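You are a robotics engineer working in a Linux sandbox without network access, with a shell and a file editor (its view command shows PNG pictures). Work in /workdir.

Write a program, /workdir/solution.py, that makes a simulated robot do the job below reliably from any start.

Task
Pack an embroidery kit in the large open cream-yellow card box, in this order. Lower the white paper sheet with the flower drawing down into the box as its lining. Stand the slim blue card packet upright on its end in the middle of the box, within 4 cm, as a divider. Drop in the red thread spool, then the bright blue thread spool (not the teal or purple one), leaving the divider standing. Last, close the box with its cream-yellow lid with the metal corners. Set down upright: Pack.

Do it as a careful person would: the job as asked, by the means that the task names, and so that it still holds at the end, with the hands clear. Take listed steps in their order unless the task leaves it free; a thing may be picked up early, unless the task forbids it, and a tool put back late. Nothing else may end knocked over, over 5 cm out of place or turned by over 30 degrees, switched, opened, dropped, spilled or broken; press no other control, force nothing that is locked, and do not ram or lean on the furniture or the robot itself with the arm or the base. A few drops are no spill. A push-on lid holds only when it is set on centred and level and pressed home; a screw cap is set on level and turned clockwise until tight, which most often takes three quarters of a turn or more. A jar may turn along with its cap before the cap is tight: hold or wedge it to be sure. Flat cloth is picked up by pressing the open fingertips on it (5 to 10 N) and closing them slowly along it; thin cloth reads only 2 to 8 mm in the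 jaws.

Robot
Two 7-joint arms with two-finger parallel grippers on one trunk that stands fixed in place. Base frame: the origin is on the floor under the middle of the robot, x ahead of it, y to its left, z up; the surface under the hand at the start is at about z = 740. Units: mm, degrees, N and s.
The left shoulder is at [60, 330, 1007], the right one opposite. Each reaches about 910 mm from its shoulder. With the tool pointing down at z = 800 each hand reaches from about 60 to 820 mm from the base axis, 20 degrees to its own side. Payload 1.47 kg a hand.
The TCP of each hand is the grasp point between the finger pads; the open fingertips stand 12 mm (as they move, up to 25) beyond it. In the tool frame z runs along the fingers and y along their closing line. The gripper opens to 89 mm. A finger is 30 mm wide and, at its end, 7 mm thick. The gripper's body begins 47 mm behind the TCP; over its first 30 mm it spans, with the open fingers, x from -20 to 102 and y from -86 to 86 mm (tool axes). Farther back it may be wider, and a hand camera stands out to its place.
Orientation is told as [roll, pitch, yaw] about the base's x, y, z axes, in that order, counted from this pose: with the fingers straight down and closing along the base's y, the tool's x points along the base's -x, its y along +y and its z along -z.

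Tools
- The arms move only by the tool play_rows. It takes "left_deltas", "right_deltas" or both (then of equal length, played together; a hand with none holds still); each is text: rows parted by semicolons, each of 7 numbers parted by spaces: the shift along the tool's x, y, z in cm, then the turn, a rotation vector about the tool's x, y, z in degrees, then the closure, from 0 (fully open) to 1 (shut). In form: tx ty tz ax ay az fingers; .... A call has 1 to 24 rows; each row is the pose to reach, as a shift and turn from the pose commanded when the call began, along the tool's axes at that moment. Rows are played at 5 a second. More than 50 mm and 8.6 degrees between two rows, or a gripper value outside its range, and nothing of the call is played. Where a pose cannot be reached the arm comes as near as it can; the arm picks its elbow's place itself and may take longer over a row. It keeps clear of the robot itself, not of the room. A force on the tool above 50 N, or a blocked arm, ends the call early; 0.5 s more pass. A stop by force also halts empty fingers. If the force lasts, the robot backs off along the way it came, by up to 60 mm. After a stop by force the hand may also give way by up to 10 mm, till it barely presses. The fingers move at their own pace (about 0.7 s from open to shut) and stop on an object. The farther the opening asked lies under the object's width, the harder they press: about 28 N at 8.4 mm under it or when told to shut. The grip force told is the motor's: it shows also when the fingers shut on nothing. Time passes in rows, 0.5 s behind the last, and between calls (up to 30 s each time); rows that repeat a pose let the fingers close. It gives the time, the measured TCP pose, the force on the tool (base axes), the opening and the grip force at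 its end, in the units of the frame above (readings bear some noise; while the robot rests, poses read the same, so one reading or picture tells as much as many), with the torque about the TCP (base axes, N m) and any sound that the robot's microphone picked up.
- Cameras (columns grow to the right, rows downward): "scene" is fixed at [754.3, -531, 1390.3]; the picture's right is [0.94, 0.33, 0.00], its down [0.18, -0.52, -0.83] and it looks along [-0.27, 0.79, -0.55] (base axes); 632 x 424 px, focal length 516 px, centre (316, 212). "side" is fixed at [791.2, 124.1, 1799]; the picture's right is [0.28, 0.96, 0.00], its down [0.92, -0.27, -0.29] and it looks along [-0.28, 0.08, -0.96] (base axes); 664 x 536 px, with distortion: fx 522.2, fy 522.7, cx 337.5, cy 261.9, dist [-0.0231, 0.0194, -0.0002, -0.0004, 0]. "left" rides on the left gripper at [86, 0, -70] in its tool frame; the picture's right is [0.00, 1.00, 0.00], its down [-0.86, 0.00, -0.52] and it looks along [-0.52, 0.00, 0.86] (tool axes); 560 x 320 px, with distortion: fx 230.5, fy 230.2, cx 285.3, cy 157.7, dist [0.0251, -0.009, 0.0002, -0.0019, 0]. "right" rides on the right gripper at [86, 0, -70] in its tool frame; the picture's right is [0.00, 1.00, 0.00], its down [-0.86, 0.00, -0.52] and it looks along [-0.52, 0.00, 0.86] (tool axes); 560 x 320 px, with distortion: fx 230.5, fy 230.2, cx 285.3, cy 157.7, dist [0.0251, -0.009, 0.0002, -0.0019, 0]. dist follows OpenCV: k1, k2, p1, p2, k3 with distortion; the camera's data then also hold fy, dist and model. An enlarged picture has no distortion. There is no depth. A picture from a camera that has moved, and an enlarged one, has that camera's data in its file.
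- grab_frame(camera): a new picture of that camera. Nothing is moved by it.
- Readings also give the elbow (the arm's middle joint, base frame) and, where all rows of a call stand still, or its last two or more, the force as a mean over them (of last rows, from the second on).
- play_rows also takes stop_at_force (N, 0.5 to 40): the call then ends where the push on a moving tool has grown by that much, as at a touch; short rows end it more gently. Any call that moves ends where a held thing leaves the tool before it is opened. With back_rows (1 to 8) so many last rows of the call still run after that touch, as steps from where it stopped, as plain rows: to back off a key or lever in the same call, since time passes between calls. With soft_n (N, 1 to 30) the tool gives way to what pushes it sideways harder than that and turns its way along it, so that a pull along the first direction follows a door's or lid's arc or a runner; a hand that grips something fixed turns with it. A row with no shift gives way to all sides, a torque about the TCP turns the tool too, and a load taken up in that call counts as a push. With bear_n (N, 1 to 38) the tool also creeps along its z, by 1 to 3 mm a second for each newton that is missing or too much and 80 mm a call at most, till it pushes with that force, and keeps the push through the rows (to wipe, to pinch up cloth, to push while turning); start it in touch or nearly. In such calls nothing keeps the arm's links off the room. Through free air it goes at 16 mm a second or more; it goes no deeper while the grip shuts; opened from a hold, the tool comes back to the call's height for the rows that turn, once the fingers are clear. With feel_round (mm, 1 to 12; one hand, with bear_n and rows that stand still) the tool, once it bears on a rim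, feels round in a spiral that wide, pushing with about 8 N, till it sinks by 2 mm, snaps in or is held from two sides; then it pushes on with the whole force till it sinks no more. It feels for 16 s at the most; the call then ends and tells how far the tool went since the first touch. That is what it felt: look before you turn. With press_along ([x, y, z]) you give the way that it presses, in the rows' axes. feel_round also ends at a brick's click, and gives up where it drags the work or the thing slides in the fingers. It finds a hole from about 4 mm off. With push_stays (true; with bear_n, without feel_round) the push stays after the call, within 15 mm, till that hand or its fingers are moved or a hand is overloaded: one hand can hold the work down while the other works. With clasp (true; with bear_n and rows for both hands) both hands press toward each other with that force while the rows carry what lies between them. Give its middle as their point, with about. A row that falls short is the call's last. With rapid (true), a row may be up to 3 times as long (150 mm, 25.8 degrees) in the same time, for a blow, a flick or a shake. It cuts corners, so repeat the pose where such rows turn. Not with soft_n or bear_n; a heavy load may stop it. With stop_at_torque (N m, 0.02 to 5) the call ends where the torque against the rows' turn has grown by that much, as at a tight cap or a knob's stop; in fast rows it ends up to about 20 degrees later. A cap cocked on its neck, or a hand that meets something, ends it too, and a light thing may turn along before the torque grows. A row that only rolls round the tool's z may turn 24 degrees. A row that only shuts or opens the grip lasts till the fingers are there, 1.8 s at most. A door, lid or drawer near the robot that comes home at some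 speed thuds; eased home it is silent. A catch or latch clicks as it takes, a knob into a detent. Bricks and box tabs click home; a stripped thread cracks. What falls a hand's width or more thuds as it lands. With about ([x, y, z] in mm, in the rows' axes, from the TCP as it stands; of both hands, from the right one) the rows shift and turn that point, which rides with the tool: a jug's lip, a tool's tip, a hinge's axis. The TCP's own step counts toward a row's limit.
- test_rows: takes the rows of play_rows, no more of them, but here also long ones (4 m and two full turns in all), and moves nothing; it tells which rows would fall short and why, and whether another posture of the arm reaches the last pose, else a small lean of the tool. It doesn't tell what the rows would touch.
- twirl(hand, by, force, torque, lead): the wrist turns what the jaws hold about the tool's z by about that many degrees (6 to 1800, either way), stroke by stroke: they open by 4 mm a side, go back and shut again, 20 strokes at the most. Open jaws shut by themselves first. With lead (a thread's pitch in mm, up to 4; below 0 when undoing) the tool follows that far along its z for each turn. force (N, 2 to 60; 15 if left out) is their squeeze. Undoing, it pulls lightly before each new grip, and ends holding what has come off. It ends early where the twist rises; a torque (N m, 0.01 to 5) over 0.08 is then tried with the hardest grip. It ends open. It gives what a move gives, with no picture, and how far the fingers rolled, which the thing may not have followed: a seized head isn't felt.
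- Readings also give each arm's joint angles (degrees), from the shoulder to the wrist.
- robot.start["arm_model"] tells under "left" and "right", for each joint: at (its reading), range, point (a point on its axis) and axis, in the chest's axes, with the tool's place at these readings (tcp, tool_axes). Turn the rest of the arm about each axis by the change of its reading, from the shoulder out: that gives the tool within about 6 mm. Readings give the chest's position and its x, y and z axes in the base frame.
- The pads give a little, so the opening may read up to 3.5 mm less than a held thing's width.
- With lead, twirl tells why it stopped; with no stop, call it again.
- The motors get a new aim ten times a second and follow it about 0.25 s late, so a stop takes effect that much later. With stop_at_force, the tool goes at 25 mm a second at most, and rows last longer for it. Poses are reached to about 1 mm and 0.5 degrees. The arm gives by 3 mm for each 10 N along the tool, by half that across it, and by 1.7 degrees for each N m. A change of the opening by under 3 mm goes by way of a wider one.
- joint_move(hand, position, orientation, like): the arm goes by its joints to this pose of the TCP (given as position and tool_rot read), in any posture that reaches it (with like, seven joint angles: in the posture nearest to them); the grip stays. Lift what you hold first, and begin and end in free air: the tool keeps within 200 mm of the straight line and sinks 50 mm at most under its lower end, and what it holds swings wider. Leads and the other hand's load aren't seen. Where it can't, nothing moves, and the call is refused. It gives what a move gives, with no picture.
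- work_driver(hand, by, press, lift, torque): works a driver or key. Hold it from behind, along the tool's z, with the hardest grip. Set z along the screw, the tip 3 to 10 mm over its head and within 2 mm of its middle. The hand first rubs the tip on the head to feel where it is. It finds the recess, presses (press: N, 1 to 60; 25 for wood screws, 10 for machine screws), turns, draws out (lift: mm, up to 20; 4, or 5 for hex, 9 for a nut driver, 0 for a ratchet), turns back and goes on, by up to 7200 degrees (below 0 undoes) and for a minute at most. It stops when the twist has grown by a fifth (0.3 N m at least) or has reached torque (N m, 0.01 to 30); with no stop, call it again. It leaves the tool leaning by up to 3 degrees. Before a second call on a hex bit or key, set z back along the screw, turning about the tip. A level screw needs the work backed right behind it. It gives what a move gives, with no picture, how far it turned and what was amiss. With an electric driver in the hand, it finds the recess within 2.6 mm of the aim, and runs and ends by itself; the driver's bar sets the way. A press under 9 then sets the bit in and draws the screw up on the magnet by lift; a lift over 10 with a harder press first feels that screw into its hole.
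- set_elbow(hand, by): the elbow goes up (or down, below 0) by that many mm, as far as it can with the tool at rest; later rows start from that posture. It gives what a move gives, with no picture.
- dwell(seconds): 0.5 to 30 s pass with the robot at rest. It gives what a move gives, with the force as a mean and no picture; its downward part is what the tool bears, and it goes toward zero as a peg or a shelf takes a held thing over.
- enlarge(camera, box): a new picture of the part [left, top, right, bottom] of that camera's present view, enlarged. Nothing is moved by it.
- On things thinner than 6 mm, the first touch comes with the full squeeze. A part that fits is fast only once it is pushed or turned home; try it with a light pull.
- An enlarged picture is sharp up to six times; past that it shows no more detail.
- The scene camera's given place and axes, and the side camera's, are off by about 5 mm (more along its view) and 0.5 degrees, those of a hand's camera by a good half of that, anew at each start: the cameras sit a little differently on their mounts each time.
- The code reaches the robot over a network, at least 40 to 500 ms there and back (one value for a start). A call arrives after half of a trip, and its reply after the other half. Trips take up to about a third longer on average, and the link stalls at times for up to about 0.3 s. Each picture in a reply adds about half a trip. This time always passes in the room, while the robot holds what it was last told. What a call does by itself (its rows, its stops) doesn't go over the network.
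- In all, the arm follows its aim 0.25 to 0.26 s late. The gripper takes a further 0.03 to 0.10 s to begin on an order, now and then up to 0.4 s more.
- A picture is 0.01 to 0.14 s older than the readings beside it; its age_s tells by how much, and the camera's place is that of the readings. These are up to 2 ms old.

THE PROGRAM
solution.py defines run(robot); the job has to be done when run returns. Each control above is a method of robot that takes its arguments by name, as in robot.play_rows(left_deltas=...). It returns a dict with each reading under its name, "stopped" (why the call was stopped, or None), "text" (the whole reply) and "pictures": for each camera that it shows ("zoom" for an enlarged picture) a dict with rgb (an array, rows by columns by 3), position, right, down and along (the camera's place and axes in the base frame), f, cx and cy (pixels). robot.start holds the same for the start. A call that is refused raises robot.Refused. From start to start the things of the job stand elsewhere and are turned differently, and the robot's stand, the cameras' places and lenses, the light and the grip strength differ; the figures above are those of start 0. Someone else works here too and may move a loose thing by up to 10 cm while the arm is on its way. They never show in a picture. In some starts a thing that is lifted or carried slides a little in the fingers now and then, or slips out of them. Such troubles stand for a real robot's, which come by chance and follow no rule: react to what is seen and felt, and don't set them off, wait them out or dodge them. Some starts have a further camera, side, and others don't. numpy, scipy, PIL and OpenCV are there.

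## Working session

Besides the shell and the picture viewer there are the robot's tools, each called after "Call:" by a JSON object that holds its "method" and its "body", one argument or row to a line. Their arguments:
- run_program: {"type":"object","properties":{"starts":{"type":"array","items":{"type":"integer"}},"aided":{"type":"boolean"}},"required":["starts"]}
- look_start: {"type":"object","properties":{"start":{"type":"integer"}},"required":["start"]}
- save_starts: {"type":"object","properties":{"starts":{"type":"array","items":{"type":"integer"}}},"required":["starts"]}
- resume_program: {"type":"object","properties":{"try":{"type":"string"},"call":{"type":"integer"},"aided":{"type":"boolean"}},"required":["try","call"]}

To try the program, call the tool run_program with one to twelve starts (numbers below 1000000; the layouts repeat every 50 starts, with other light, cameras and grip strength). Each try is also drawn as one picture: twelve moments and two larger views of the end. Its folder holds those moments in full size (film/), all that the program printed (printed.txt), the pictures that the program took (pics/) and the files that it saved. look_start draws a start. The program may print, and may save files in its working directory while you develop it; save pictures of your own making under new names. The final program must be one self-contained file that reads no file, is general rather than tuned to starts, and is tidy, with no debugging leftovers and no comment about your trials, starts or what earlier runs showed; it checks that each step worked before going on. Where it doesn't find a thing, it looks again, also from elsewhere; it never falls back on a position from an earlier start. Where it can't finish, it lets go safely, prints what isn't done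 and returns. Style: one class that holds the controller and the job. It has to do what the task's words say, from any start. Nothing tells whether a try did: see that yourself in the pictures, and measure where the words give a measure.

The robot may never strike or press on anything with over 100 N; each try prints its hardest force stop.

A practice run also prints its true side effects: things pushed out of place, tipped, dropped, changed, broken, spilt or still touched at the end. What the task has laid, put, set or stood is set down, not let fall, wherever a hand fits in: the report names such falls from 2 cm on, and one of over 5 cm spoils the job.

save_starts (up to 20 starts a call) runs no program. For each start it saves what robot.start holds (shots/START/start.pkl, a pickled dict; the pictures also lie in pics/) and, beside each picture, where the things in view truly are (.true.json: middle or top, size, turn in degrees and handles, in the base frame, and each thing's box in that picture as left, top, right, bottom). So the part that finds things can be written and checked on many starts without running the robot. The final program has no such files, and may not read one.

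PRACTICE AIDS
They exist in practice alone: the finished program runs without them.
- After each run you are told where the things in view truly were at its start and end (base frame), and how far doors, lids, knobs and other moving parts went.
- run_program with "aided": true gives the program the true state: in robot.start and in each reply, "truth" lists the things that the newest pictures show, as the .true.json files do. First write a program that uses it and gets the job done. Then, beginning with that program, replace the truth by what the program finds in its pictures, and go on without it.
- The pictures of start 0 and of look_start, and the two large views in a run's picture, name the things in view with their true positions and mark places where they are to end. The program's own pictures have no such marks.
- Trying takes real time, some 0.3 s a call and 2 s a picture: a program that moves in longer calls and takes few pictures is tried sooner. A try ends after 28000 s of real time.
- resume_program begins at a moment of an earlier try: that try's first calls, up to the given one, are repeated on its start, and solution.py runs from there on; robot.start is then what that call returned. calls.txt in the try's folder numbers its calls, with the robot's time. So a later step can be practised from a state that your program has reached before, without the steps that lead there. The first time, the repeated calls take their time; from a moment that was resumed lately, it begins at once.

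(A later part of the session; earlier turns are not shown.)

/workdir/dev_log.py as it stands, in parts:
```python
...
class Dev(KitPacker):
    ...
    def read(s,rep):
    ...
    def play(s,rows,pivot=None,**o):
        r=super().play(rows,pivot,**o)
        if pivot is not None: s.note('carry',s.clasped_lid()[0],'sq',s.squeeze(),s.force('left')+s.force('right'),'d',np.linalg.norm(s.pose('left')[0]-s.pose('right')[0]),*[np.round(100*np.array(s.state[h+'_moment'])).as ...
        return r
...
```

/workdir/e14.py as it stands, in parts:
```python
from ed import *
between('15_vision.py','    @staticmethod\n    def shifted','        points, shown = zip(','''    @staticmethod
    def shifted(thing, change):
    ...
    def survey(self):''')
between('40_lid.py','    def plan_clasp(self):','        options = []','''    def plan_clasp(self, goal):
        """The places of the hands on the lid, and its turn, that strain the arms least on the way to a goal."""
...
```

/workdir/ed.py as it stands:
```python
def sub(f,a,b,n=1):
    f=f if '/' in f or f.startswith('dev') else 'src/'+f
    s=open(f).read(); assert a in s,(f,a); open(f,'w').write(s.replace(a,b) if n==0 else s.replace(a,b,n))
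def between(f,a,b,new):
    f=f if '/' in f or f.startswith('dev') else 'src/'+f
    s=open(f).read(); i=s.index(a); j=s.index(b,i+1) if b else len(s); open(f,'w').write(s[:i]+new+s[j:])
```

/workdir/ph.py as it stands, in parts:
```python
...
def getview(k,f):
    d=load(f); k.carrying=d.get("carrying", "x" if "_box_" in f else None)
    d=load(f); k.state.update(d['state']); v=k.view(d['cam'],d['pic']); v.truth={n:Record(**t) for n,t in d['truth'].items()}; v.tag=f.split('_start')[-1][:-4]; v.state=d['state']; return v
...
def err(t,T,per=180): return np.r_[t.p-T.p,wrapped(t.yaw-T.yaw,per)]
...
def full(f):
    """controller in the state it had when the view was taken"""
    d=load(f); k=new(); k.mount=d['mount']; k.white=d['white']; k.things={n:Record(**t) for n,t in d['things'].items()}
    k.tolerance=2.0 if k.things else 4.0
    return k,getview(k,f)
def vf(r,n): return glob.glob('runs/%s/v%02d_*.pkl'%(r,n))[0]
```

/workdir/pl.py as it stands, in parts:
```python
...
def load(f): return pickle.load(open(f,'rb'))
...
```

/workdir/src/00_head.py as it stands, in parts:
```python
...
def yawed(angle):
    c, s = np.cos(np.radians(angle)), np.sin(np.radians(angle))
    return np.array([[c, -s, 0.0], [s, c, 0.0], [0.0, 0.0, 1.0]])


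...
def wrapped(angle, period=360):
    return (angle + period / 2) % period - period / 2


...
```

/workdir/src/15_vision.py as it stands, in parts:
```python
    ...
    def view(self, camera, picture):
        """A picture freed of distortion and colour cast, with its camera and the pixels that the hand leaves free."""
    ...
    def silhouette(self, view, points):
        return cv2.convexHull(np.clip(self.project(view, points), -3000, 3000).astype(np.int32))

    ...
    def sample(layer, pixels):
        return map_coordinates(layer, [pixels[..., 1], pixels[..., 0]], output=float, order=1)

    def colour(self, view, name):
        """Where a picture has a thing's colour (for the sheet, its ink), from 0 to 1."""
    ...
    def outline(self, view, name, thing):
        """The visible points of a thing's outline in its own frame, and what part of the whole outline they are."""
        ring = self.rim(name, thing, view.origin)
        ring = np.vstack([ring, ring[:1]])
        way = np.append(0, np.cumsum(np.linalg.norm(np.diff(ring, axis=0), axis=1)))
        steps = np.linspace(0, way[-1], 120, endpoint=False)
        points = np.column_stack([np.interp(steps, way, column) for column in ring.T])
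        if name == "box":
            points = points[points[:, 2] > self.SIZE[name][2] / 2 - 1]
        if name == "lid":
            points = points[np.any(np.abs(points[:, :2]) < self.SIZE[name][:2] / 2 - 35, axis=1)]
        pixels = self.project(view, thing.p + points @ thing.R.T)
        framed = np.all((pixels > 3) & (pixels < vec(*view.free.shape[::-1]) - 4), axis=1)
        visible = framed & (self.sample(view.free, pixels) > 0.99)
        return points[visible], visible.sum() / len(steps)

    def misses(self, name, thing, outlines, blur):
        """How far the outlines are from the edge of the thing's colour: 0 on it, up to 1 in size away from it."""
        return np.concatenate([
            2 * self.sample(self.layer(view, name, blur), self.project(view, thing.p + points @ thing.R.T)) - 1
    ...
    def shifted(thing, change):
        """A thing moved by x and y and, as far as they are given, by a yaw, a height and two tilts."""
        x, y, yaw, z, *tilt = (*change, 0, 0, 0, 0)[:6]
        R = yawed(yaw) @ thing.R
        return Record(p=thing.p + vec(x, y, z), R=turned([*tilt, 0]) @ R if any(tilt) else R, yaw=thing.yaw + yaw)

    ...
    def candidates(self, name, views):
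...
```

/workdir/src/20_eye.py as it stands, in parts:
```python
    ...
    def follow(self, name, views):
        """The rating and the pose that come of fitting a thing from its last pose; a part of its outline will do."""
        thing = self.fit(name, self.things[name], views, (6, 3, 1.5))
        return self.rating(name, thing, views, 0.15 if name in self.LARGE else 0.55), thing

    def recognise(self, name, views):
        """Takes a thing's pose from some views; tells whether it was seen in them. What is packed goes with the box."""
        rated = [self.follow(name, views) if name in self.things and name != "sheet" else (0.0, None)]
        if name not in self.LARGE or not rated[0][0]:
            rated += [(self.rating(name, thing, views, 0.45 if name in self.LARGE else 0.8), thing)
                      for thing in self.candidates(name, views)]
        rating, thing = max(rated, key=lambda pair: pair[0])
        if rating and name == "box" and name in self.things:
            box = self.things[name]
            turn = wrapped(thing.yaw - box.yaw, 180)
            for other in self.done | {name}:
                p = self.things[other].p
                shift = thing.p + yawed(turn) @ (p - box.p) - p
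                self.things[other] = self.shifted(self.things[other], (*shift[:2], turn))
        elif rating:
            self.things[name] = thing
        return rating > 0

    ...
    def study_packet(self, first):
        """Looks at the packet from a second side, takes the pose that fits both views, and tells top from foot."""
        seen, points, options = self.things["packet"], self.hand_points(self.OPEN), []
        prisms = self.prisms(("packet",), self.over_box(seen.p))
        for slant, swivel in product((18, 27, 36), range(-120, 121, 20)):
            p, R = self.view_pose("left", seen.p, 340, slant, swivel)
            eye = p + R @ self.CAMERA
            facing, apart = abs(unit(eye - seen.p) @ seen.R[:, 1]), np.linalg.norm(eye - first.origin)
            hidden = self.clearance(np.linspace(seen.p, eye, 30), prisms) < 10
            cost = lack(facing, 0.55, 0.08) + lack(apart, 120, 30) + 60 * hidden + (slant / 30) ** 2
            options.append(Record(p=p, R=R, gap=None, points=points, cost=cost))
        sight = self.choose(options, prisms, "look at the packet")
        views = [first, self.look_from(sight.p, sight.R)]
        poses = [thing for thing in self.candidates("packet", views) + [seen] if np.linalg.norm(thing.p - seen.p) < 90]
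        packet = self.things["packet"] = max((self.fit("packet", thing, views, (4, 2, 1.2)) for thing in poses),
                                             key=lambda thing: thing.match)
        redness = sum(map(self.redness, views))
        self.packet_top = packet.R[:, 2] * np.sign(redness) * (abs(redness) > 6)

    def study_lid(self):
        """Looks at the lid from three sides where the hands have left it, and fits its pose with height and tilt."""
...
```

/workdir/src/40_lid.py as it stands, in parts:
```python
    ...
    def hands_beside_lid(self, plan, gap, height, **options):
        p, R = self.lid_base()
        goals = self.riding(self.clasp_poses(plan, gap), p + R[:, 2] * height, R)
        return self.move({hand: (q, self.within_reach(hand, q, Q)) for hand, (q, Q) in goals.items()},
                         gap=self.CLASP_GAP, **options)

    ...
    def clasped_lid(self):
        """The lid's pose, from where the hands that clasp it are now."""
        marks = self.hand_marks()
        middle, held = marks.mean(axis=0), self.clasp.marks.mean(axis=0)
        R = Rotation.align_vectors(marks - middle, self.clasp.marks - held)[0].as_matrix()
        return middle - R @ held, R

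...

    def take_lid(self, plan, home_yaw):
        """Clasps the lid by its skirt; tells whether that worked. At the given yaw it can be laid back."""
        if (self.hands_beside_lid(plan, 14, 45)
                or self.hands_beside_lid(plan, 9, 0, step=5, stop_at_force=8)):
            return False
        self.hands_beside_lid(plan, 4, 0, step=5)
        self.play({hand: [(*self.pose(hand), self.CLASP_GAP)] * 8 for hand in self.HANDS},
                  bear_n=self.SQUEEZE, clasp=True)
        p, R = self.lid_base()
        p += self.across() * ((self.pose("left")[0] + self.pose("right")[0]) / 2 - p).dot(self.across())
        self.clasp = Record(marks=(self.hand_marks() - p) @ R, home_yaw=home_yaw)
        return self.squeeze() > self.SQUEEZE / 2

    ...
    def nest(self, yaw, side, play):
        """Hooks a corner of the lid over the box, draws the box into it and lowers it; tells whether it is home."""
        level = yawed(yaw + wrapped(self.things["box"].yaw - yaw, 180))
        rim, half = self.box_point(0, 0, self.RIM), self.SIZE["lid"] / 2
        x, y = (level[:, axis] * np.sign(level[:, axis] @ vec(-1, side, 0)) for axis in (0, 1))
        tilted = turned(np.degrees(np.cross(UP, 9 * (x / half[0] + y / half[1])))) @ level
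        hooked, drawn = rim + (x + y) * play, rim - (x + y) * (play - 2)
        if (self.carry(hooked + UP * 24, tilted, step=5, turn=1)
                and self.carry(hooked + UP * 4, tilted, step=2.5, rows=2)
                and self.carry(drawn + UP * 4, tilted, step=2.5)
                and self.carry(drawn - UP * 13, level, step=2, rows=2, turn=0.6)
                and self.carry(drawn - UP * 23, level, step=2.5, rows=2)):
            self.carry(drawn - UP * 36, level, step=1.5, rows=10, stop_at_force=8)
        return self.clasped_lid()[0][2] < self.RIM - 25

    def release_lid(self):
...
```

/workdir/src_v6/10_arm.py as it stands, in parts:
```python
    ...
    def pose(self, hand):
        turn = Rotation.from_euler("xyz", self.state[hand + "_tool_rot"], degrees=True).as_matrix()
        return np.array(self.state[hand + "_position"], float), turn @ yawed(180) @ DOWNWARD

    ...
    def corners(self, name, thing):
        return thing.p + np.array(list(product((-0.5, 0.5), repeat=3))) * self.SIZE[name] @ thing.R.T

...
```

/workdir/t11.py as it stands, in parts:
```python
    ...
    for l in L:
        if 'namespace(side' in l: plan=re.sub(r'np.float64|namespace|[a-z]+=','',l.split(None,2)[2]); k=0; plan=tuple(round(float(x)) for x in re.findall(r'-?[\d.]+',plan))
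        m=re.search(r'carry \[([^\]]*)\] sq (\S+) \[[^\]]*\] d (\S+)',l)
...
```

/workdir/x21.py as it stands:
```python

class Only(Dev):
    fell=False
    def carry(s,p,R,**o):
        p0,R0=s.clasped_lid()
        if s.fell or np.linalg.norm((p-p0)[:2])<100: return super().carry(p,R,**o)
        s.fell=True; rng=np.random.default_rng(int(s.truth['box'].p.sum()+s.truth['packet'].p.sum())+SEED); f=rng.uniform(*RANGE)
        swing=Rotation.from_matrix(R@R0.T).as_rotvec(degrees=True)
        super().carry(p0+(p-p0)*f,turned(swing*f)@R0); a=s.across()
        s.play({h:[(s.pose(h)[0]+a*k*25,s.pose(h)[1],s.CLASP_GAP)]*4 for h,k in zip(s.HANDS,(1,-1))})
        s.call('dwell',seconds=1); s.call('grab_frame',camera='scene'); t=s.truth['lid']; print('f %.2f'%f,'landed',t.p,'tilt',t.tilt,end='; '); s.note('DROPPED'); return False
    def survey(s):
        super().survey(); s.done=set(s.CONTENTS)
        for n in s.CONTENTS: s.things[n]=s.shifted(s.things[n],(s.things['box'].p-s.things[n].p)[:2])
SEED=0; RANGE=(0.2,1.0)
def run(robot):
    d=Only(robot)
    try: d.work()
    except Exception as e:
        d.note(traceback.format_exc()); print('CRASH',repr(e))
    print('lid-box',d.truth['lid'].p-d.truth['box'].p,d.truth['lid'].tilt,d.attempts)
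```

```bash
cd /workdir && grep -n -B3 -A1 "TRUE box" runs/065_start173/log.txt | sed 's/np.float64//g' | cut -c1-160 | head -50; echo; grep "see box\|MISS\|namespace\|calib" runs/065_start173/log.txt | sed 's/np.float64//g' | cut -c1-150
```

```text
1-   0.0 #0    TRUE sheet [380.  299.8 740. ] 4.09 tilt 1.0
2:   0.0 #0    TRUE box [639. 251. 802.] 88.0 tilt 0
3-   0.0 #0    TRUE packet [302. 361. 795.] 106.0 tilt 0
--
40- 122.4 #66 carry [456.7  96.9 892.4] sq 19.68 [-1.   0.  -0.9] d 279.6 [ 12 -27 -10] [-9 28  1] 64.7 64.8
41- 124.3 #67    TRUE lid [481. 121. 913.] 43.0 tilt 1
42- 124.3 #67 carry [482.6 119.5 894.2] sq 20.4 [-0.6  0.5 -0.3] d 279.14 [ 10 -25  -2] [-17  23  -4] 64.7 64.8
43: 125.8 #68    TRUE box [648. 179. 802.] 83.0 tilt 0
44- 125.8 #68    TRUE lid [483.  93. 858.] 33.0 tilt 11
45- 125.8 #68   stop stopped in row 3 (left hand): the held thing left the tool; the comman [593.8 218.7 924.7] [-0.6 -0.6 -0.4] open 64.1
46: 127.6 #69    TRUE box [649. 164. 802.] 82.0 tilt 0
47- 127.6 #69    TRUE lid [484.  89. 858.] 31.0 tilt 11
--
128- 287.3 #148 carry [641.6 158.1 867.9] sq 21.62 [0.7 0.4 0. ] d 278.78 [ 29 -14   8] [-27  13   6] 64.9 65.3
129- 289.4 #149    TRUE lid [649. 166. 884.] 83.0 tilt 5
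130- 289.4 #149 carry [653.3 166.5 867.3] sq 21.82 [-1.5 -1.5 -1.5] d 279.28 [ 31 -17   7] [-24  22   3] 64.5 65.3
131: 291.1 #150    TRUE box [655. 171. 802.] 83.0 tilt 0
132- 291.1 #150    TRUE lid [654. 171. 885.] 83.0 tilt 5

  21.2 #9 see box [1, 2, 3] [639.8 250.8 802. ] 88 m 0.69 s 0.77 err [ 0.8 -0.2  0.   0.2] cpu 0.2
  25.8 #11 calib [ 1.6  0.5  0.  -0.4] [ 0.9  0.9  0.  -0.2] [ 1.4  0.6 -4.8 -0.1  0.   0.1] [ 0. -0.  0.  0.  0. -0.]
  25.8 #11 MISS packet [1, 2, 3]
  32.6 #14 MISS packet [5]
  38.8 #18 MISS packet [6]
  44.9 #22 MISS packet [7]
  49.8 #26 MISS packet [8]
  54.4 #30 MISS packet [9]
  59.0 #34 MISS packet [10]
  63.9 #38 MISS packet [11]
  78.0 #47 see box [14] [640.6 251.4 802. ] 88 m 0 s 0 err [ 1.6  0.4  0.  -0.3] cpu 0.03
  91.9 #51 namespace(side=0, offset=0, lean=0, pitch=22, turn=(87.9083407569039), cost=(3.735404506854938))
 100.0 #55 calib [ 1.8  1.   0.  -0.3] [ 1.   0.6  0.  -0. ] [ 1.   1.  -4.8 -0.   0.   0. ] [-2.1  2.1 -1.6 -0.3 -0.2 -0.1]
 153.0 #81 namespace(side=90, offset=-25, lean=0, pitch=15, turn=(-31.19560318226288), cost=(5.558398091659049))
 216.7 #113 see box [24] [651.4 164.5 802. ] 83 m 0 s 0 err [2.4 0.5 0.  0.5] cpu 0.11
 224.1 #117 see box [26] [650.6 165.5 802. ] 82 m 0 s 0 err [1.6 1.5 0.  0.2] cpu 0.02
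 236.3 #121 namespace(side=0, offset=0, lean=0, pitch=22, turn=(82.25567118820044), cost=(2.7903065773108944))
 244.5 #125 calib [2.  1.6 0.  0.2] [ 0.7  0.4  1.2 -0. ] [ 0.5  1.1 -5.1  0.   0.1  0. ] [-2.5  2.3 -1.7 -0.2 -0.2 -0.1]
```

```bash
cd /workdir && cat > e15.py <<'EOF'
from ed import *
sub('15_vision.py','''        visible = framed & (self.sample(view.free, pixels) > 0.99)
''','''        visible = framed & (self.sample(view.free, pixels) > 0.99)
        if name == "lid":
            # The lid shows no edge against the box, which has the same colour.
            box = self.silhouette(view, self.corners("box", self.things["box"]))
            visible &= [cv2.pointPolygonTest(box, tuple(pixel), False) < 0 for pixel in pixels]
''')
sub('40_lid.py','''        return self.clasped_lid()[0][2] < self.RIM - 25
''','''        p, box = self.clasped_lid()[0], self.things["box"]
        home = p[2] < self.RIM - 25
        if home:
            self.move_box(self.shifted(box, (p - box.p)[:2]))
        return home
''')
between('15_vision.py','    def recognise(self',None,'''    def move_box(self, pose):
        """Notes a new pose of the box; what is packed goes with it."""
        box = self.things["box"]
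        turn = wrapped(pose.yaw - box.yaw, 180)
        for name in self.done | {"box"}:
            p = self.things[name].p
            shift = pose.p + yawed(turn) @ (p - box.p) - p
            self.things[name] = self.shifted(self.things[name], (*shift[:2], turn))

    def recognise(self, name, views):
        """Takes a thing's pose from some views; tells whether it was seen in them."""
        rated = [self.follow(name, views) if name in self.things and name != "sheet" else (0.0, None)]
        if name not in self.LARGE or not rated[0][0]:
            rated += [(self.rating(name, thing, views, 0.45 if name in self.LARGE else 0.8), thing)
                      for thing in self.candidates(name, views)]
        rating, thing = max(rated, key=lambda pair: pair[0])
        if rating and name == "box" and name in self.things:
            self.move_box(thing)
        elif rating:
            self.things[name] = thing
        return rating > 0
''')
EOF
python e15.py && cat > t12.py <<'EOF'
"""offline: study_lid fits on logged views"""
from ph import *
import re
for r in sorted(sum((glob.glob('runs/%s_*'%a) for a in sys.argv[1:]),[])):
    for l in open(r+'/log.txt'):
        m=re.search(r'STUDY lid (\d+)',l)
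        if not m: continue
        n=int(m.group(1)); k,v=full(vf(r[5:],n)); V=[getview(k,vf(r[5:],i)) for i in (n-2,n-1,n)]; T=v.truth['lid']
        it=iter(V); k.look_at=lambda *a: next(it); k.find=lambda n: print('FIND')
        out=[]
        for fresh in ((False,True) if abs(T.p[2]-851)<2 else (False,)):
            k.things['lid']=Record(**load(vf(r[5:],n))['things']['lid']); it=iter(V)
            if fresh: k.move_box(k.shifted(k.things['box'],(k.things['lid'].p-k.things['box'].p)[:2]))
            k.study_lid(); t=k.things['lid']
            out.append('%s tilt %4.1f m %.2f s %.2f'%(err(t,T),np.degrees(np.arccos(t.R[2,2])),getattr(t,'match',0),getattr(t,'shown',0)))
        print(r[5:],n,T.p[2],T.tilt,*out,sep=' | ')
EOF
python t12.py 065
```

```text
Traceback (most recent call last):
  File "/workdir/e15.py", line 16, in <module>
    between('15_vision.py','    def recognise(self',None,'''    def move_box(self, pose):
    ~~~~~~~^^^^^^^^^^^^^^^^^^^^^^^^^^^^^^^^^^^^^^^^^^^^^^^^^^^^^^^^^^^^^^^^^^^^^^^^^^^^^^
  File "/workdir/ed.py", line 6, in between
    s=open(f).read(); i=s.index(a); j=s.index(b,i+1) if b else len(s); open(f,'w').write(s[:i]+new+s[j:])
                        ~~~~~~~^^^
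ValueError: substring not found
python3.13: can't open file '/workdir/t12.py': [Errno 2] No such file or directory
```

```bash
cd /workdir && grep -n "def recognise\|def follow\|def rating\|--- looking" src/*.py; cat > e16.py <<'EOF'
from ed import *
import glob
f=[f for f in glob.glob('src/*.py') if 'def recognise(self' in open(f).read()][0]
between(f,'    def recognise(self','        return rating > 0\n','''    def move_box(self, pose):
        """Notes a new pose of the box; what is packed goes with it."""
        box = self.things["box"]
        turn = wrapped(pose.yaw - box.yaw, 180)
        for name in self.done | {"box"}:
            p = self.things[name].p
            shift = pose.p + yawed(turn) @ (p - box.p) - p
            self.things[name] = self.shifted(self.things[name], (*shift[:2], turn))

    def recognise(self, name, views):
        """Takes a thing's pose from some views; tells whether it was seen in them."""
        rated = [self.follow(name, views) if name in self.things and name != "sheet" else (0.0, None)]
        if name not in self.LARGE or not rated[0][0]:
            rated += [(self.rating(name, thing, views, 0.45 if name in self.LARGE else 0.8), thing)
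                      for thing in self.candidates(name, views)]
        rating, thing = max(rated, key=lambda pair: pair[0])
        if rating and name == "box" and name in self.things:
            self.move_box(thing)
        elif rating:
            self.things[name] = thing
''')
EOF
python e16.py; grep -c "shows no edge" src/15_vision.py; cat > t12.py <<'EOF'
"""offline: study_lid fits on logged views"""
from ph import *
import re
for r in sorted(sum((glob.glob('runs/%s_*'%a) for a in sys.argv[1:]),[])):
    for l in open(r+'/log.txt'):
        m=re.search(r'STUDY lid (\d+)',l)
        if not m: continue
        n=int(m.group(1)); k,v=full(vf(r[5:],n)); V=[getview(k,vf(r[5:],i)) for i in (n-2,n-1,n)]; T=v.truth['lid']
        it=iter(V); k.look_at=lambda *a: next(it); k.find=lambda n: print('FIND')
        out=[]
        for fresh in ((False,True) if abs(T.p[2]-851)<2 else (False,)):
            k.things['lid']=Record(**load(vf(r[5:],n))['things']['lid']); it=iter(V)
            if fresh: k.move_box(k.shifted(k.things['box'],(k.things['lid'].p-k.things['box'].p)[:2]))
            k.study_lid(); t=k.things['lid']
            out.append('%s tilt %4.1f m %.2f s %.2f'%(err(t,T),np.degrees(np.arccos(t.R[2,2])),getattr(t,'match',0),getattr(t,'shown',0)))
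        print(r[5:],n,T.p[2],T.tilt,*out,sep=' | ')
EOF
python t12.py 065
```

```text
src/20_eye.py:2:    def rating(self, name, thing, views, shown):
src/20_eye.py:11:    def follow(self, name, views):
src/20_eye.py:16:    def recognise(self, name, views):
src/20_eye.py:34:    # ------------------------------------------------------------------ looking
1
065_start150 | 13 | 816.0 | 10 | [ 0.1  0.9 -1.1 -0.1] tilt  8.2 m 0.85 s 0.64
065_start150 | 16 | 835.0 | 0 | [-0.5  0.1  0.9  0.5] tilt  0.6 m 0.78 s 0.72
065_start150 | 25 | 851.0 | 0 | [-0.1  0.9 -0.5  0.2] tilt  2.1 m 0.80 s 0.38 | [ 0.4  0.9 -0.7  0.4] tilt  1.5 m 0.86 s 0.68
065_start151 | 13 | 879.0 | 10 | [ 1.1  1.3 -1.  -0.6] tilt 10.0 m 0.88 s 0.70
065_start151 | 16 | 835.0 | 0 | [-0.   1.6  0.7 -0.1] tilt  0.5 m 0.76 s 0.72
065_start151 | 25 | 851.0 | 0 | [ 0.4  1.6 -0.6  0.4] tilt  1.7 m 0.88 s 0.38 | [ 0.6  1.2 -0.5  0.6] tilt  1.1 m 0.86 s 0.50
065_start153 | 13 | 865.0 | 10 | [ 0.3  0.5  0.4 -0.4] tilt  9.5 m 0.83 s 0.49
065_start153 | 16 | 835.0 | 0 | [-1.1  1.3  0.7  0.6] tilt  0.7 m 0.77 s 0.72
065_start153 | 25 | 851.0 | 0 | [-0.1  0.1  0.4  0.5] tilt  0.6 m 0.81 s 0.38 | [ 0.4  0.5 -0.1  0.3] tilt  0.5 m 0.85 s 0.69
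065_start156 | 13 | 871.0 | 11 | [ 0.3  1.  -0.7  0.6] tilt 10.9 m 0.89 s 0.42
065_start156 | 16 | 835.0 | 0 | [-0.3  0.2  0.8  0.2] tilt  0.5 m 0.82 s 0.73
065_start156 | 25 | 851.0 | 0 | [ 2.3  1.  -1.8  0.6] tilt  1.4 m 0.87 s 0.38 | [0.7 1.  0.2 0. ] tilt  0.6 m 0.87 s 0.73
065_start158 | 13 | 859.0 | 11 | [-0.5  1.4  0.6 -0.1] tilt 10.1 m 0.78 s 0.58
065_start158 | 16 | 835.0 | 0 | [-1.4  1.1  1.2  0.1] tilt  0.7 m 0.79 s 0.72
065_start158 | 25 | 851.0 | 0 | [-1.1 -0.1  0.6  0.6] tilt  0.3 m 0.90 s 0.38 | [-0.5  0.3 -0.1  0.4] tilt  0.2 m 0.88 s 0.72
065_start159 | 13 | 859.0 | 11 | [ 0.5 -3.  -0.6  0.6] tilt 10.1 m 0.85 s 0.49
065_start159 | 16 | 835.0 | 0 | [-0.9 -1.1  1.7  0. ] tilt  0.6 m 0.66 s 0.74
065_start159 | 25 | 851.0 | 0 | [ -8.8   4.2 -38.8   3.6] tilt 19.3 m 0.82 s 0.33 | [ 0.8 -0.3 -0.3  0.2] tilt  1.3 m 0.84 s 0.64
065_start161 | 13 | 875.0 | 11 | [ 1.7 -0.4  0.2  0.2] tilt 10.7 m 0.83 s 0.39
065_start161 | 16 | 862.0 | 9 | [ 0.8 -0.  -0.7 -0.1] tilt  9.9 m 0.90 s 0.41
065_start161 | 19 | 862.0 | 9 | [ 0.9 -0.2 -0.4  0.1] tilt 10.4 m 0.85 s 0.39
065_start161 | 22 | 862.0 | 9 | [ 0.8  0.1 -0.7  1. ] tilt  9.8 m 0.84 s 0.52
065_start161 | 25 | 862.0 | 9 | [ 0.9 -1.3 -0.7  0.2] tilt  9.7 m 0.80 s 0.39
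065_start161 | 28 | 835.0 | 0 | [-0.4  0.4  1.8  0.3] tilt  0.9 m 0.71 s 0.74
065_start161 | 37 | 851.0 | 0 | [ 1.8 -0.1 -0.   0.7] tilt  0.9 m 0.84 s 0.39 | [1.1 0.  0.6 0.3] tilt  0.7 m 0.88 s 0.72
065_start173 | 20 | 858.0 | 11 | [ 0.5 -0.1  0.5  0.1] tilt 10.6 m 0.64 s 0.59
065_start173 | 23 | 835.0 | 0 | [ 0.3  0.5  1.2 -0.1] tilt  0.5 m 0.74 s 0.72
065_start173 | 32 | 851.0 | 0 | [ 4.2  0.3 -2.4 -0.1] tilt  1.6 m 0.87 s 0.38 | [ 1.9  0.7  0.5 -0.5] tilt  0.8 m 0.85 s 0.69
```

```bash
cd /workdir && cat > e17.py <<'EOF'
from ed import *
sub('20_eye.py','''                  key=lambda thing: thing.match)
        if lid.match > 0.6 * self.convincing["lid"]:''','''                  key=lambda thing: thing.match * thing.shown)
        if lid.match > self.convincing["lid"]:''')
between('40_lid.py','    def take_lid(self','        self.play({hand: [(*self.pose(hand), self.CLASP_GAP)] * 8','''    def take_lid(self, plan, home_yaw):
        """Feels for the lid's skirt from both sides and clasps it; tells whether that worked.

        The given yaw is the one at which these hands can lay the lid back.
        """
        if self.hands_beside_lid(plan, 14, 45) or self.hands_beside_lid(plan, 9, 0, step=5, stop_at_force=8):
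            return False
        if not self.hands_beside_lid(plan, -9, 0, step=2.5, stop_at_force=5):
            self.hands_beside_lid(plan, 14, 0, step=5)
            return False
''')
EOF
python e17.py && python t12.py 065 | grep "159 | 25\|161 | 1" ; sed -i 's/^SEED=0; RANGE=(0.2,1.0)/SEED=1; RANGE=(0.1,1.02)/' x21.py; cat src/*.py dev_log.py x21.py > solution.py && python -c "import solution"
```

```text
065_start159 | 25 | 851.0 | 0 | [ 0.9 -0.4  0.1  0.1] tilt  1.3 m 0.80 s 0.57 | [ 0.8 -0.3 -0.3  0.2] tilt  1.3 m 0.84 s 0.64
065_start161 | 13 | 875.0 | 11 | [ 1.7 -0.4  0.2  0.2] tilt 10.7 m 0.83 s 0.39
065_start161 | 16 | 862.0 | 9 | [ 0.8 -0.  -0.7 -0.1] tilt  9.9 m 0.90 s 0.41
065_start161 | 19 | 862.0 | 9 | [ 0.9 -0.2 -0.4  0.1] tilt 10.4 m 0.85 s 0.39
```

Call:
{"method": "run_program", "body": {
  "starts": [152,154,157,160,166,169,173,175,183,189],
  "aided": true
}}

```text
start 152: the program ran to its end; ended at 244 s after 147 calls; force stops 0; side effects: none; picture: runs/066_start152/film.png
truly, at the start (base frame, mm): pattern sheet middle [480.0, 200.0, 740.0]; cream storage box middle [741.0, 58.0, 802.0], turned -1.0 degrees; bead pack middle [493.0, 566.0, 795.0], turned 110.0 degrees; cream storage box top [741.0, 58.0, 744.0], turned -1.0 degrees; thread spool middle [450.0, 350.0, 755.0], turned -105.0 degrees; thread spool middle [450.0, 430.0, 755.0], turned -105.0 degrees; cream storage box lid middle [430.0, -100.0, 835.0], turned 0.0 degrees; archive box lid middle [430.0, -100.0, 806.0], turned 0.0 degrees; archive box middle [430.0, -100.0, 778.0], turned 0.0 degrees
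truly, at the end (base frame, mm): pattern sheet middle [480.0, 200.0, 740.0]; cream storage box middle [751.0, 65.0, 802.0], turned -1.0 degrees; bead pack middle [493.0, 566.0, 795.0], turned 110.0 degrees; cream storage box top [751.0, 65.0, 744.0], turned -1.0 degrees; thread spool middle [450.0, 350.0, 755.0], turned -105.0 degrees; thread spool middle [450.0, 430.0, 755.0], turned -105.0 degrees; cream storage box lid middle [751.0, 65.0, 851.0], turned 0.0 degrees; lint roller middle [610.0, 610.0, 766.0], turned -85.0 degrees
truly, parts that move: teal iron dial turns from 0 (shut) to 270 (open) degrees: 0 at the start, 0 to 0 on the way, 0 at the end
f 0.53 landed [590. -15. 865.] tilt 10; The kit is packed and the box is closed.
lid-box [ 0.  0. 49.] 0 {'lid': 2}

start 154: the program ran to its end; ended at 239 s after 137 calls; force stops 0; side effects: none; picture: runs/066_start154/film.png
truly, at the start (base frame, mm): pattern sheet middle [430.0, 300.0, 740.0]; cream storage box middle [660.0, 212.0, 802.0], turned -176.0 degrees; bead pack middle [490.0, 554.0, 795.0], turned -163.0 degrees; cream storage box top [660.0, 212.0, 744.0], turned -176.0 degrees; thread spool middle [400.0, 450.0, 755.0], turned -105.0 degrees; thread spool middle [400.0, 530.0, 755.0], turned -105.0 degrees; cream storage box lid middle [380.0, 0.0, 835.0], turned 0.0 degrees; archive box lid middle [380.0, 0.0, 806.0], turned 0.0 degrees; archive box middle [380.0, 0.0, 778.0], turned 0.0 degrees
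truly, at the end (base frame, mm): pattern sheet middle [430.0, 300.0, 740.0]; cream storage box middle [668.0, 221.0, 802.0], turned -176.0 degrees; bead pack middle [490.0, 554.0, 795.0], turned -163.0 degrees; cream storage box top [668.0, 221.0, 744.0], turned -176.0 degrees; thread spool middle [400.0, 450.0, 755.0], turned -105.0 degrees; thread spool middle [400.0, 530.0, 755.0], turned -105.0 degrees; cream storage box lid middle [668.0, 221.0, 851.0], turned 4.0 degrees; lint roller middle [560.0, 710.0, 766.0], turned -85.0 degrees
truly, parts that move: teal iron dial turns from 0 (shut) to 270 (open) degrees: 0 at the start, 0 to 0 on the way, 0 at the end
f 0.78 landed [596. 164. 872.] tilt 12; The kit is packed and the box is closed.
lid-box [ 0.  0. 49.] 0 {'lid': 2}

start 157: the program ran to its end; ended at 238 s after 138 calls; force stops 0; side effects: none; picture: runs/066_start157/film.png
truly, at the start (base frame, mm): pattern sheet middle [480.0, 250.0, 740.0]; cream storage box middle [740.0, 170.0, 802.0], turned 0.0 degrees; bead pack middle [561.0, 188.0, 795.0], turned -39.0 degrees; cream storage box top [740.0, 170.0, 744.0], turned 0.0 degrees; thread spool middle [450.0, 400.0, 755.0], turned -105.0 degrees; thread spool middle [450.0, 480.0, 755.0], turned -105.0 degrees; cream storage box lid middle [430.0, -50.0, 835.0], turned 0.0 degrees; archive box lid middle [430.0, -50.0, 806.0], turned 0.0 degrees; archive box middle [430.0, -50.0, 778.0], turned 0.0 degrees
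truly, at the end (base frame, mm): pattern sheet middle [480.0, 250.0, 740.0]; cream storage box middle [749.0, 176.0, 802.0], turned 0.0 degrees; bead pack middle [561.0, 188.0, 795.0], turned -39.0 degrees; cream storage box top [749.0, 176.0, 744.0], turned 0.0 degrees; thread spool middle [450.0, 400.0, 755.0], turned -105.0 degrees; thread spool middle [450.0, 480.0, 755.0], turned -105.0 degrees; cream storage box lid middle [749.0, 176.0, 851.0], turned 0.0 degrees; lint roller middle [610.0, 660.0, 766.0], turned -85.0 degrees
truly, parts that move: teal iron dial turns from 0 (shut) to 270 (open) degrees: 0 at the start, 0 to 0 on the way, 0 at the end
f 0.33 landed [527.  24. 860.] tilt 10; The kit is packed and the box is closed.
lid-box [ 0.  0. 49.] 0 {'lid': 2}

start 160: the program ran to its end; ended at 269 s after 147 calls; force stops 0; side effects: none; picture: runs/066_start160/film.png
truly, at the start (base frame, mm): pattern sheet middle [480.0, 250.0, 740.0]; cream storage box middle [769.0, 189.0, 802.0], turned 180.0 degrees; bead pack middle [600.0, 477.0, 795.0], turned -110.0 degrees; cream storage box top [769.0, 189.0, 744.0], turned 180.0 degrees; thread spool middle [450.0, 400.0, 755.0], turned -105.0 degrees; thread spool middle [450.0, 480.0, 755.0], turned -105.0 degrees; cream storage box lid middle [430.0, -50.0, 835.0], turned 0.0 degrees; archive box lid middle [430.0, -50.0, 806.0], turned 0.0 degrees; archive box middle [430.0, -50.0, 778.0], turned 0.0 degrees; lint roller middle [610.0, 660.0, 766.0], turned -85.0 degrees
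truly, at the end (base frame, mm): pattern sheet middle [480.0, 250.0, 740.0]; cream storage box middle [781.0, 195.0, 802.0], turned 180.0 degrees; bead pack middle [600.0, 477.0, 795.0], turned -110.0 degrees; cream storage box top [781.0, 195.0, 744.0], turned 180.0 degrees; thread spool middle [450.0, 400.0, 755.0], turned -105.0 degrees; thread spool middle [450.0, 480.0, 755.0], turned -105.0 degrees; cream storage box lid middle [781.0, 195.0, 851.0], turned 0.0 degrees; lint roller middle [610.0, 660.0, 766.0], turned -85.0 degrees
truly, parts that move: teal iron dial turns from 0 (shut) to 270 (open) degrees: 0 at the start, 0 to 0 on the way, 0 at the end
f 0.49 landed [591.  67. 863.] tilt 10; The kit is packed and the box is closed.
lid-box [ 0.  0. 49.] 0 {'lid': 2}

start 166: the program ran to its end; ended at 276 s after 143 calls; force stops 0; side effects: none; picture: runs/066_start166/film.png
truly, at the start (base frame, mm): pattern sheet middle [430.0, 200.0, 740.0]; cream storage box middle [690.0, 120.0, 802.0], turned 0.0 degrees; bead pack middle [583.0, 391.0, 795.0], turned -175.0 degrees; cream storage box top [690.0, 120.0, 744.0], turned 0.0 degrees; thread spool middle [400.0, 350.0, 755.0], turned -105.0 degrees; thread spool middle [400.0, 430.0, 755.0], turned -105.0 degrees; cream storage box lid middle [380.0, -100.0, 835.0], turned 0.0 degrees; archive box lid middle [380.0, -100.0, 806.0], turned 0.0 degrees; archive box middle [380.0, -100.0, 778.0], turned 0.0 degrees; lint roller middle [560.0, 610.0, 766.0], turned -85.0 degrees
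truly, at the end (base frame, mm): pattern sheet middle [430.0, 200.0, 740.0]; cream storage box middle [696.0, 127.0, 802.0], turned 0.0 degrees; bead pack middle [583.0, 391.0, 795.0], turned -175.0 degrees; cream storage box top [696.0, 127.0, 744.0], turned 0.0 degrees; thread spool middle [400.0, 350.0, 755.0], turned -105.0 degrees; thread spool middle [400.0, 430.0, 755.0], turned -105.0 degrees; cream storage box lid middle [697.0, 127.0, 851.0], turned 0.0 degrees; lint roller middle [560.0, 610.0, 766.0], turned -85.0 degrees; sponge middle [650.0, 560.0, 756.0]
truly, parts that move: teal iron dial turns from 0 (shut) to 270 (open) degrees: 0 at the start, 0 to 0 on the way, 0 at the end
f 1.01 landed [701. 124. 879.] tilt 9; The kit is packed and the box is closed.
lid-box [ 1.  0. 49.] 0 {'lid': 2}

start 169: the program ran to its end; ended at 283 s after 158 calls; force stops 0; side effects: none; picture: runs/066_start169/film.png
truly, at the start (base frame, mm): pattern sheet middle [430.0, 250.0, 740.0]; cream storage box middle [687.0, 123.0, 802.0], turned 90.0 degrees; bead pack middle [656.0, 317.0, 795.0], turned 34.0 degrees; cream storage box top [687.0, 123.0, 744.0], turned 90.0 degrees; thread spool middle [400.0, 400.0, 755.0], turned -105.0 degrees; thread spool middle [400.0, 480.0, 755.0], turned -105.0 degrees; cream storage box lid middle [380.0, -50.0, 835.0], turned 0.0 degrees; archive box lid middle [380.0, -50.0, 806.0], turned 0.0 degrees; archive box middle [380.0, -50.0, 778.0], turned 0.0 degrees
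truly, at the end (base frame, mm): pattern sheet middle [430.0, 250.0, 740.0]; cream storage box middle [694.0, 129.0, 802.0], turned 89.0 degrees; bead pack middle [656.0, 317.0, 795.0], turned 34.0 degrees; cream storage box top [694.0, 129.0, 744.0], turned 89.0 degrees; thread spool middle [400.0, 400.0, 755.0], turned -105.0 degrees; thread spool middle [400.0, 480.0, 755.0], turned -105.0 degrees; cream storage box lid middle [694.0, 128.0, 851.0], turned 89.0 degrees; lint roller middle [560.0, 660.0, 766.0], turned -85.0 degrees
truly, parts that move: teal iron dial turns from 0 (shut) to 270 (open) degrees: 0 at the start, 0 to 0 on the way, 0 at the end
f 0.77 landed [608.  81. 875.] tilt 12; The kit is packed and the box is closed.
lid-box [ 0. -1. 49.] 0 {'lid': 2}

start 173: the program ran to its end; ended at 349 s after 177 calls; force stops 0; side effects: none; picture: runs/066_start173/film.png
truly, at the start (base frame, mm): pattern sheet middle [380.0, 300.0, 740.0]; cream storage box middle [639.0, 251.0, 802.0], turned 88.0 degrees; bead pack middle [302.0, 361.0, 795.0], turned 106.0 degrees; cream storage box top [639.0, 251.0, 744.0], turned 88.0 degrees; thread spool middle [350.0, 450.0, 755.0], turned -105.0 degrees; thread spool middle [350.0, 530.0, 755.0], turned -105.0 degrees; cream storage box lid middle [330.0, 0.0, 835.0], turned 0.0 degrees; archive box lid middle [330.0, 0.0, 806.0], turned 0.0 degrees; archive box middle [330.0, 0.0, 778.0], turned 0.0 degrees; lint roller middle [510.0, 710.0, 766.0], turned -85.0 degrees; sponge middle [600.0, 660.0, 756.0]
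truly, at the end (base frame, mm): pattern sheet middle [380.0, 300.0, 740.0]; cream storage box middle [646.0, 259.0, 802.0], turned 89.0 degrees; bead pack middle [302.0, 361.0, 795.0], turned 106.0 degrees; cream storage box top [646.0, 259.0, 744.0], turned 89.0 degrees; thread spool middle [350.0, 450.0, 755.0], turned -105.0 degrees; thread spool middle [350.0, 530.0, 755.0], turned -105.0 degrees; cream storage box lid middle [646.0, 260.0, 851.0], turned 89.0 degrees; lint roller middle [510.0, 710.0, 766.0], turned -85.0 degrees
truly, parts that move: teal iron dial turns from 0 (shut) to 270 (open) degrees: 0 at the start, 0 to 0 on the way, 0 at the end
f 0.59 landed [513. 141. 858.] tilt 11; The kit is packed and the box is closed.
lid-box [ 0.  1. 49.] 0 {'lid': 2}

start 175: the program ran to its end; ended at 248 s after 143 calls; force stops 0; side effects: none; picture: runs/066_start175/film.png
truly, at the start (base frame, mm): pattern sheet middle [380.0, 300.0, 740.0]; cream storage box middle [631.0, 185.0, 802.0], turned 85.0 degrees; bead pack middle [465.0, 464.0, 795.0], turned -135.0 degrees; cream storage box top [631.0, 185.0, 744.0], turned 85.0 degrees; thread spool middle [350.0, 450.0, 755.0], turned -105.0 degrees; thread spool middle [350.0, 530.0, 755.0], turned -105.0 degrees; cream storage box lid middle [330.0, 0.0, 835.0], turned 0.0 degrees; archive box lid middle [330.0, 0.0, 806.0], turned 0.0 degrees; archive box middle [330.0, 0.0, 778.0], turned 0.0 degrees
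truly, at the end (base frame, mm): pattern sheet middle [380.0, 300.0, 740.0]; cream storage box middle [635.0, 191.0, 802.0], turned 85.0 degrees; bead pack middle [465.0, 464.0, 795.0], turned -135.0 degrees; cream storage box top [635.0, 191.0, 744.0], turned 85.0 degrees; thread spool middle [350.0, 450.0, 755.0], turned -105.0 degrees; thread spool middle [350.0, 530.0, 755.0], turned -105.0 degrees; cream storage box lid middle [635.0, 191.0, 851.0], turned 85.0 degrees; lint roller middle [510.0, 710.0, 766.0], turned -85.0 degrees
truly, parts that move: teal iron dial turns from 0 (shut) to 270 (open) degrees: 0 at the start, 0 to 0 on the way, 0 at the end
f 0.40 landed [448.  68. 858.] tilt 11; The kit is packed and the box is closed.
lid-box [ 0.  0. 49.] 0 {'lid': 2}

start 183: the program ran to its end; ended at 307 s after 156 calls; force stops 0; side effects: none; picture: runs/066_start183/film.png
truly, at the start (base frame, mm): pattern sheet middle [430.0, 250.0, 740.0]; cream storage box middle [690.0, 121.0, 802.0], turned -97.0 degrees; bead pack middle [601.0, 440.0, 795.0], turned 35.0 degrees; cream storage box top [690.0, 121.0, 744.0], turned -97.0 degrees; thread spool middle [400.0, 400.0, 755.0], turned -105.0 degrees; thread spool middle [400.0, 480.0, 755.0], turned -105.0 degrees; cream storage box lid middle [380.0, -50.0, 835.0], turned 0.0 degrees; archive box lid middle [380.0, -50.0, 806.0], turned 0.0 degrees; archive box middle [380.0, -50.0, 778.0], turned 0.0 degrees
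truly, at the end (base frame, mm): pattern sheet middle [430.0, 250.0, 740.0]; cream storage box middle [700.0, 130.0, 802.0], turned -96.0 degrees; bead pack middle [601.0, 440.0, 795.0], turned 35.0 degrees; cream storage box top [700.0, 130.0, 744.0], turned -96.0 degrees; thread spool middle [400.0, 400.0, 755.0], turned -105.0 degrees; thread spool middle [400.0, 480.0, 755.0], turned -105.0 degrees; cream storage box lid middle [700.0, 131.0, 851.0], turned 84.0 degrees; lint roller middle [560.0, 660.0, 766.0], turned -85.0 degrees
truly, parts that move: teal iron dial turns from 0 (shut) to 270 (open) degrees: 0 at the start, 0 to 0 on the way, 0 at the end
f 0.75 landed [608.  74. 869.] tilt 11; The kit is packed and the box is closed.
lid-box [ 0.  1. 49.] 0 {'lid': 2}

start 189: the program ran to its end; ended at 298 s after 140 calls; force stops 0; side effects: none; picture: runs/066_start189/film.png
truly, at the start (base frame, mm): pattern sheet middle [430.0, 250.0, 740.0]; cream storage box middle [679.0, 150.0, 802.0], turned 162.0 degrees; bead pack middle [652.0, 388.0, 795.0], turned 68.0 degrees; cream storage box top [679.0, 150.0, 744.0], turned 162.0 degrees; thread spool middle [400.0, 400.0, 755.0], turned -105.0 degrees; thread spool middle [400.0, 480.0, 755.0], turned -105.0 degrees; cream storage box lid middle [380.0, -50.0, 835.0], turned 0.0 degrees; archive box lid middle [380.0, -50.0, 806.0], turned 0.0 degrees; archive box middle [380.0, -50.0, 778.0], turned 0.0 degrees
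truly, at the end (base frame, mm): pattern sheet middle [430.0, 250.0, 740.0]; cream storage box middle [690.0, 155.0, 802.0], turned 162.0 degrees; bead pack middle [652.0, 388.0, 795.0], turned 68.0 degrees; cream storage box top [690.0, 155.0, 744.0], turned 162.0 degrees; thread spool middle [400.0, 400.0, 755.0], turned -105.0 degrees; thread spool middle [400.0, 480.0, 755.0], turned -105.0 degrees; cream storage box lid middle [690.0, 154.0, 851.0], turned -17.0 degrees; lint roller middle [560.0, 660.0, 766.0], turned -85.0 degrees
truly, parts that move: teal iron dial turns from 0 (shut) to 270 (open) degrees: 0 at the start, 0 to 0 on the way, 0 at the end
f 0.99 landed [667. 143. 879.] tilt 9; The kit is packed and the box is closed.
lid-box [ 0. -1. 49.] 0 {'lid': 2}
```

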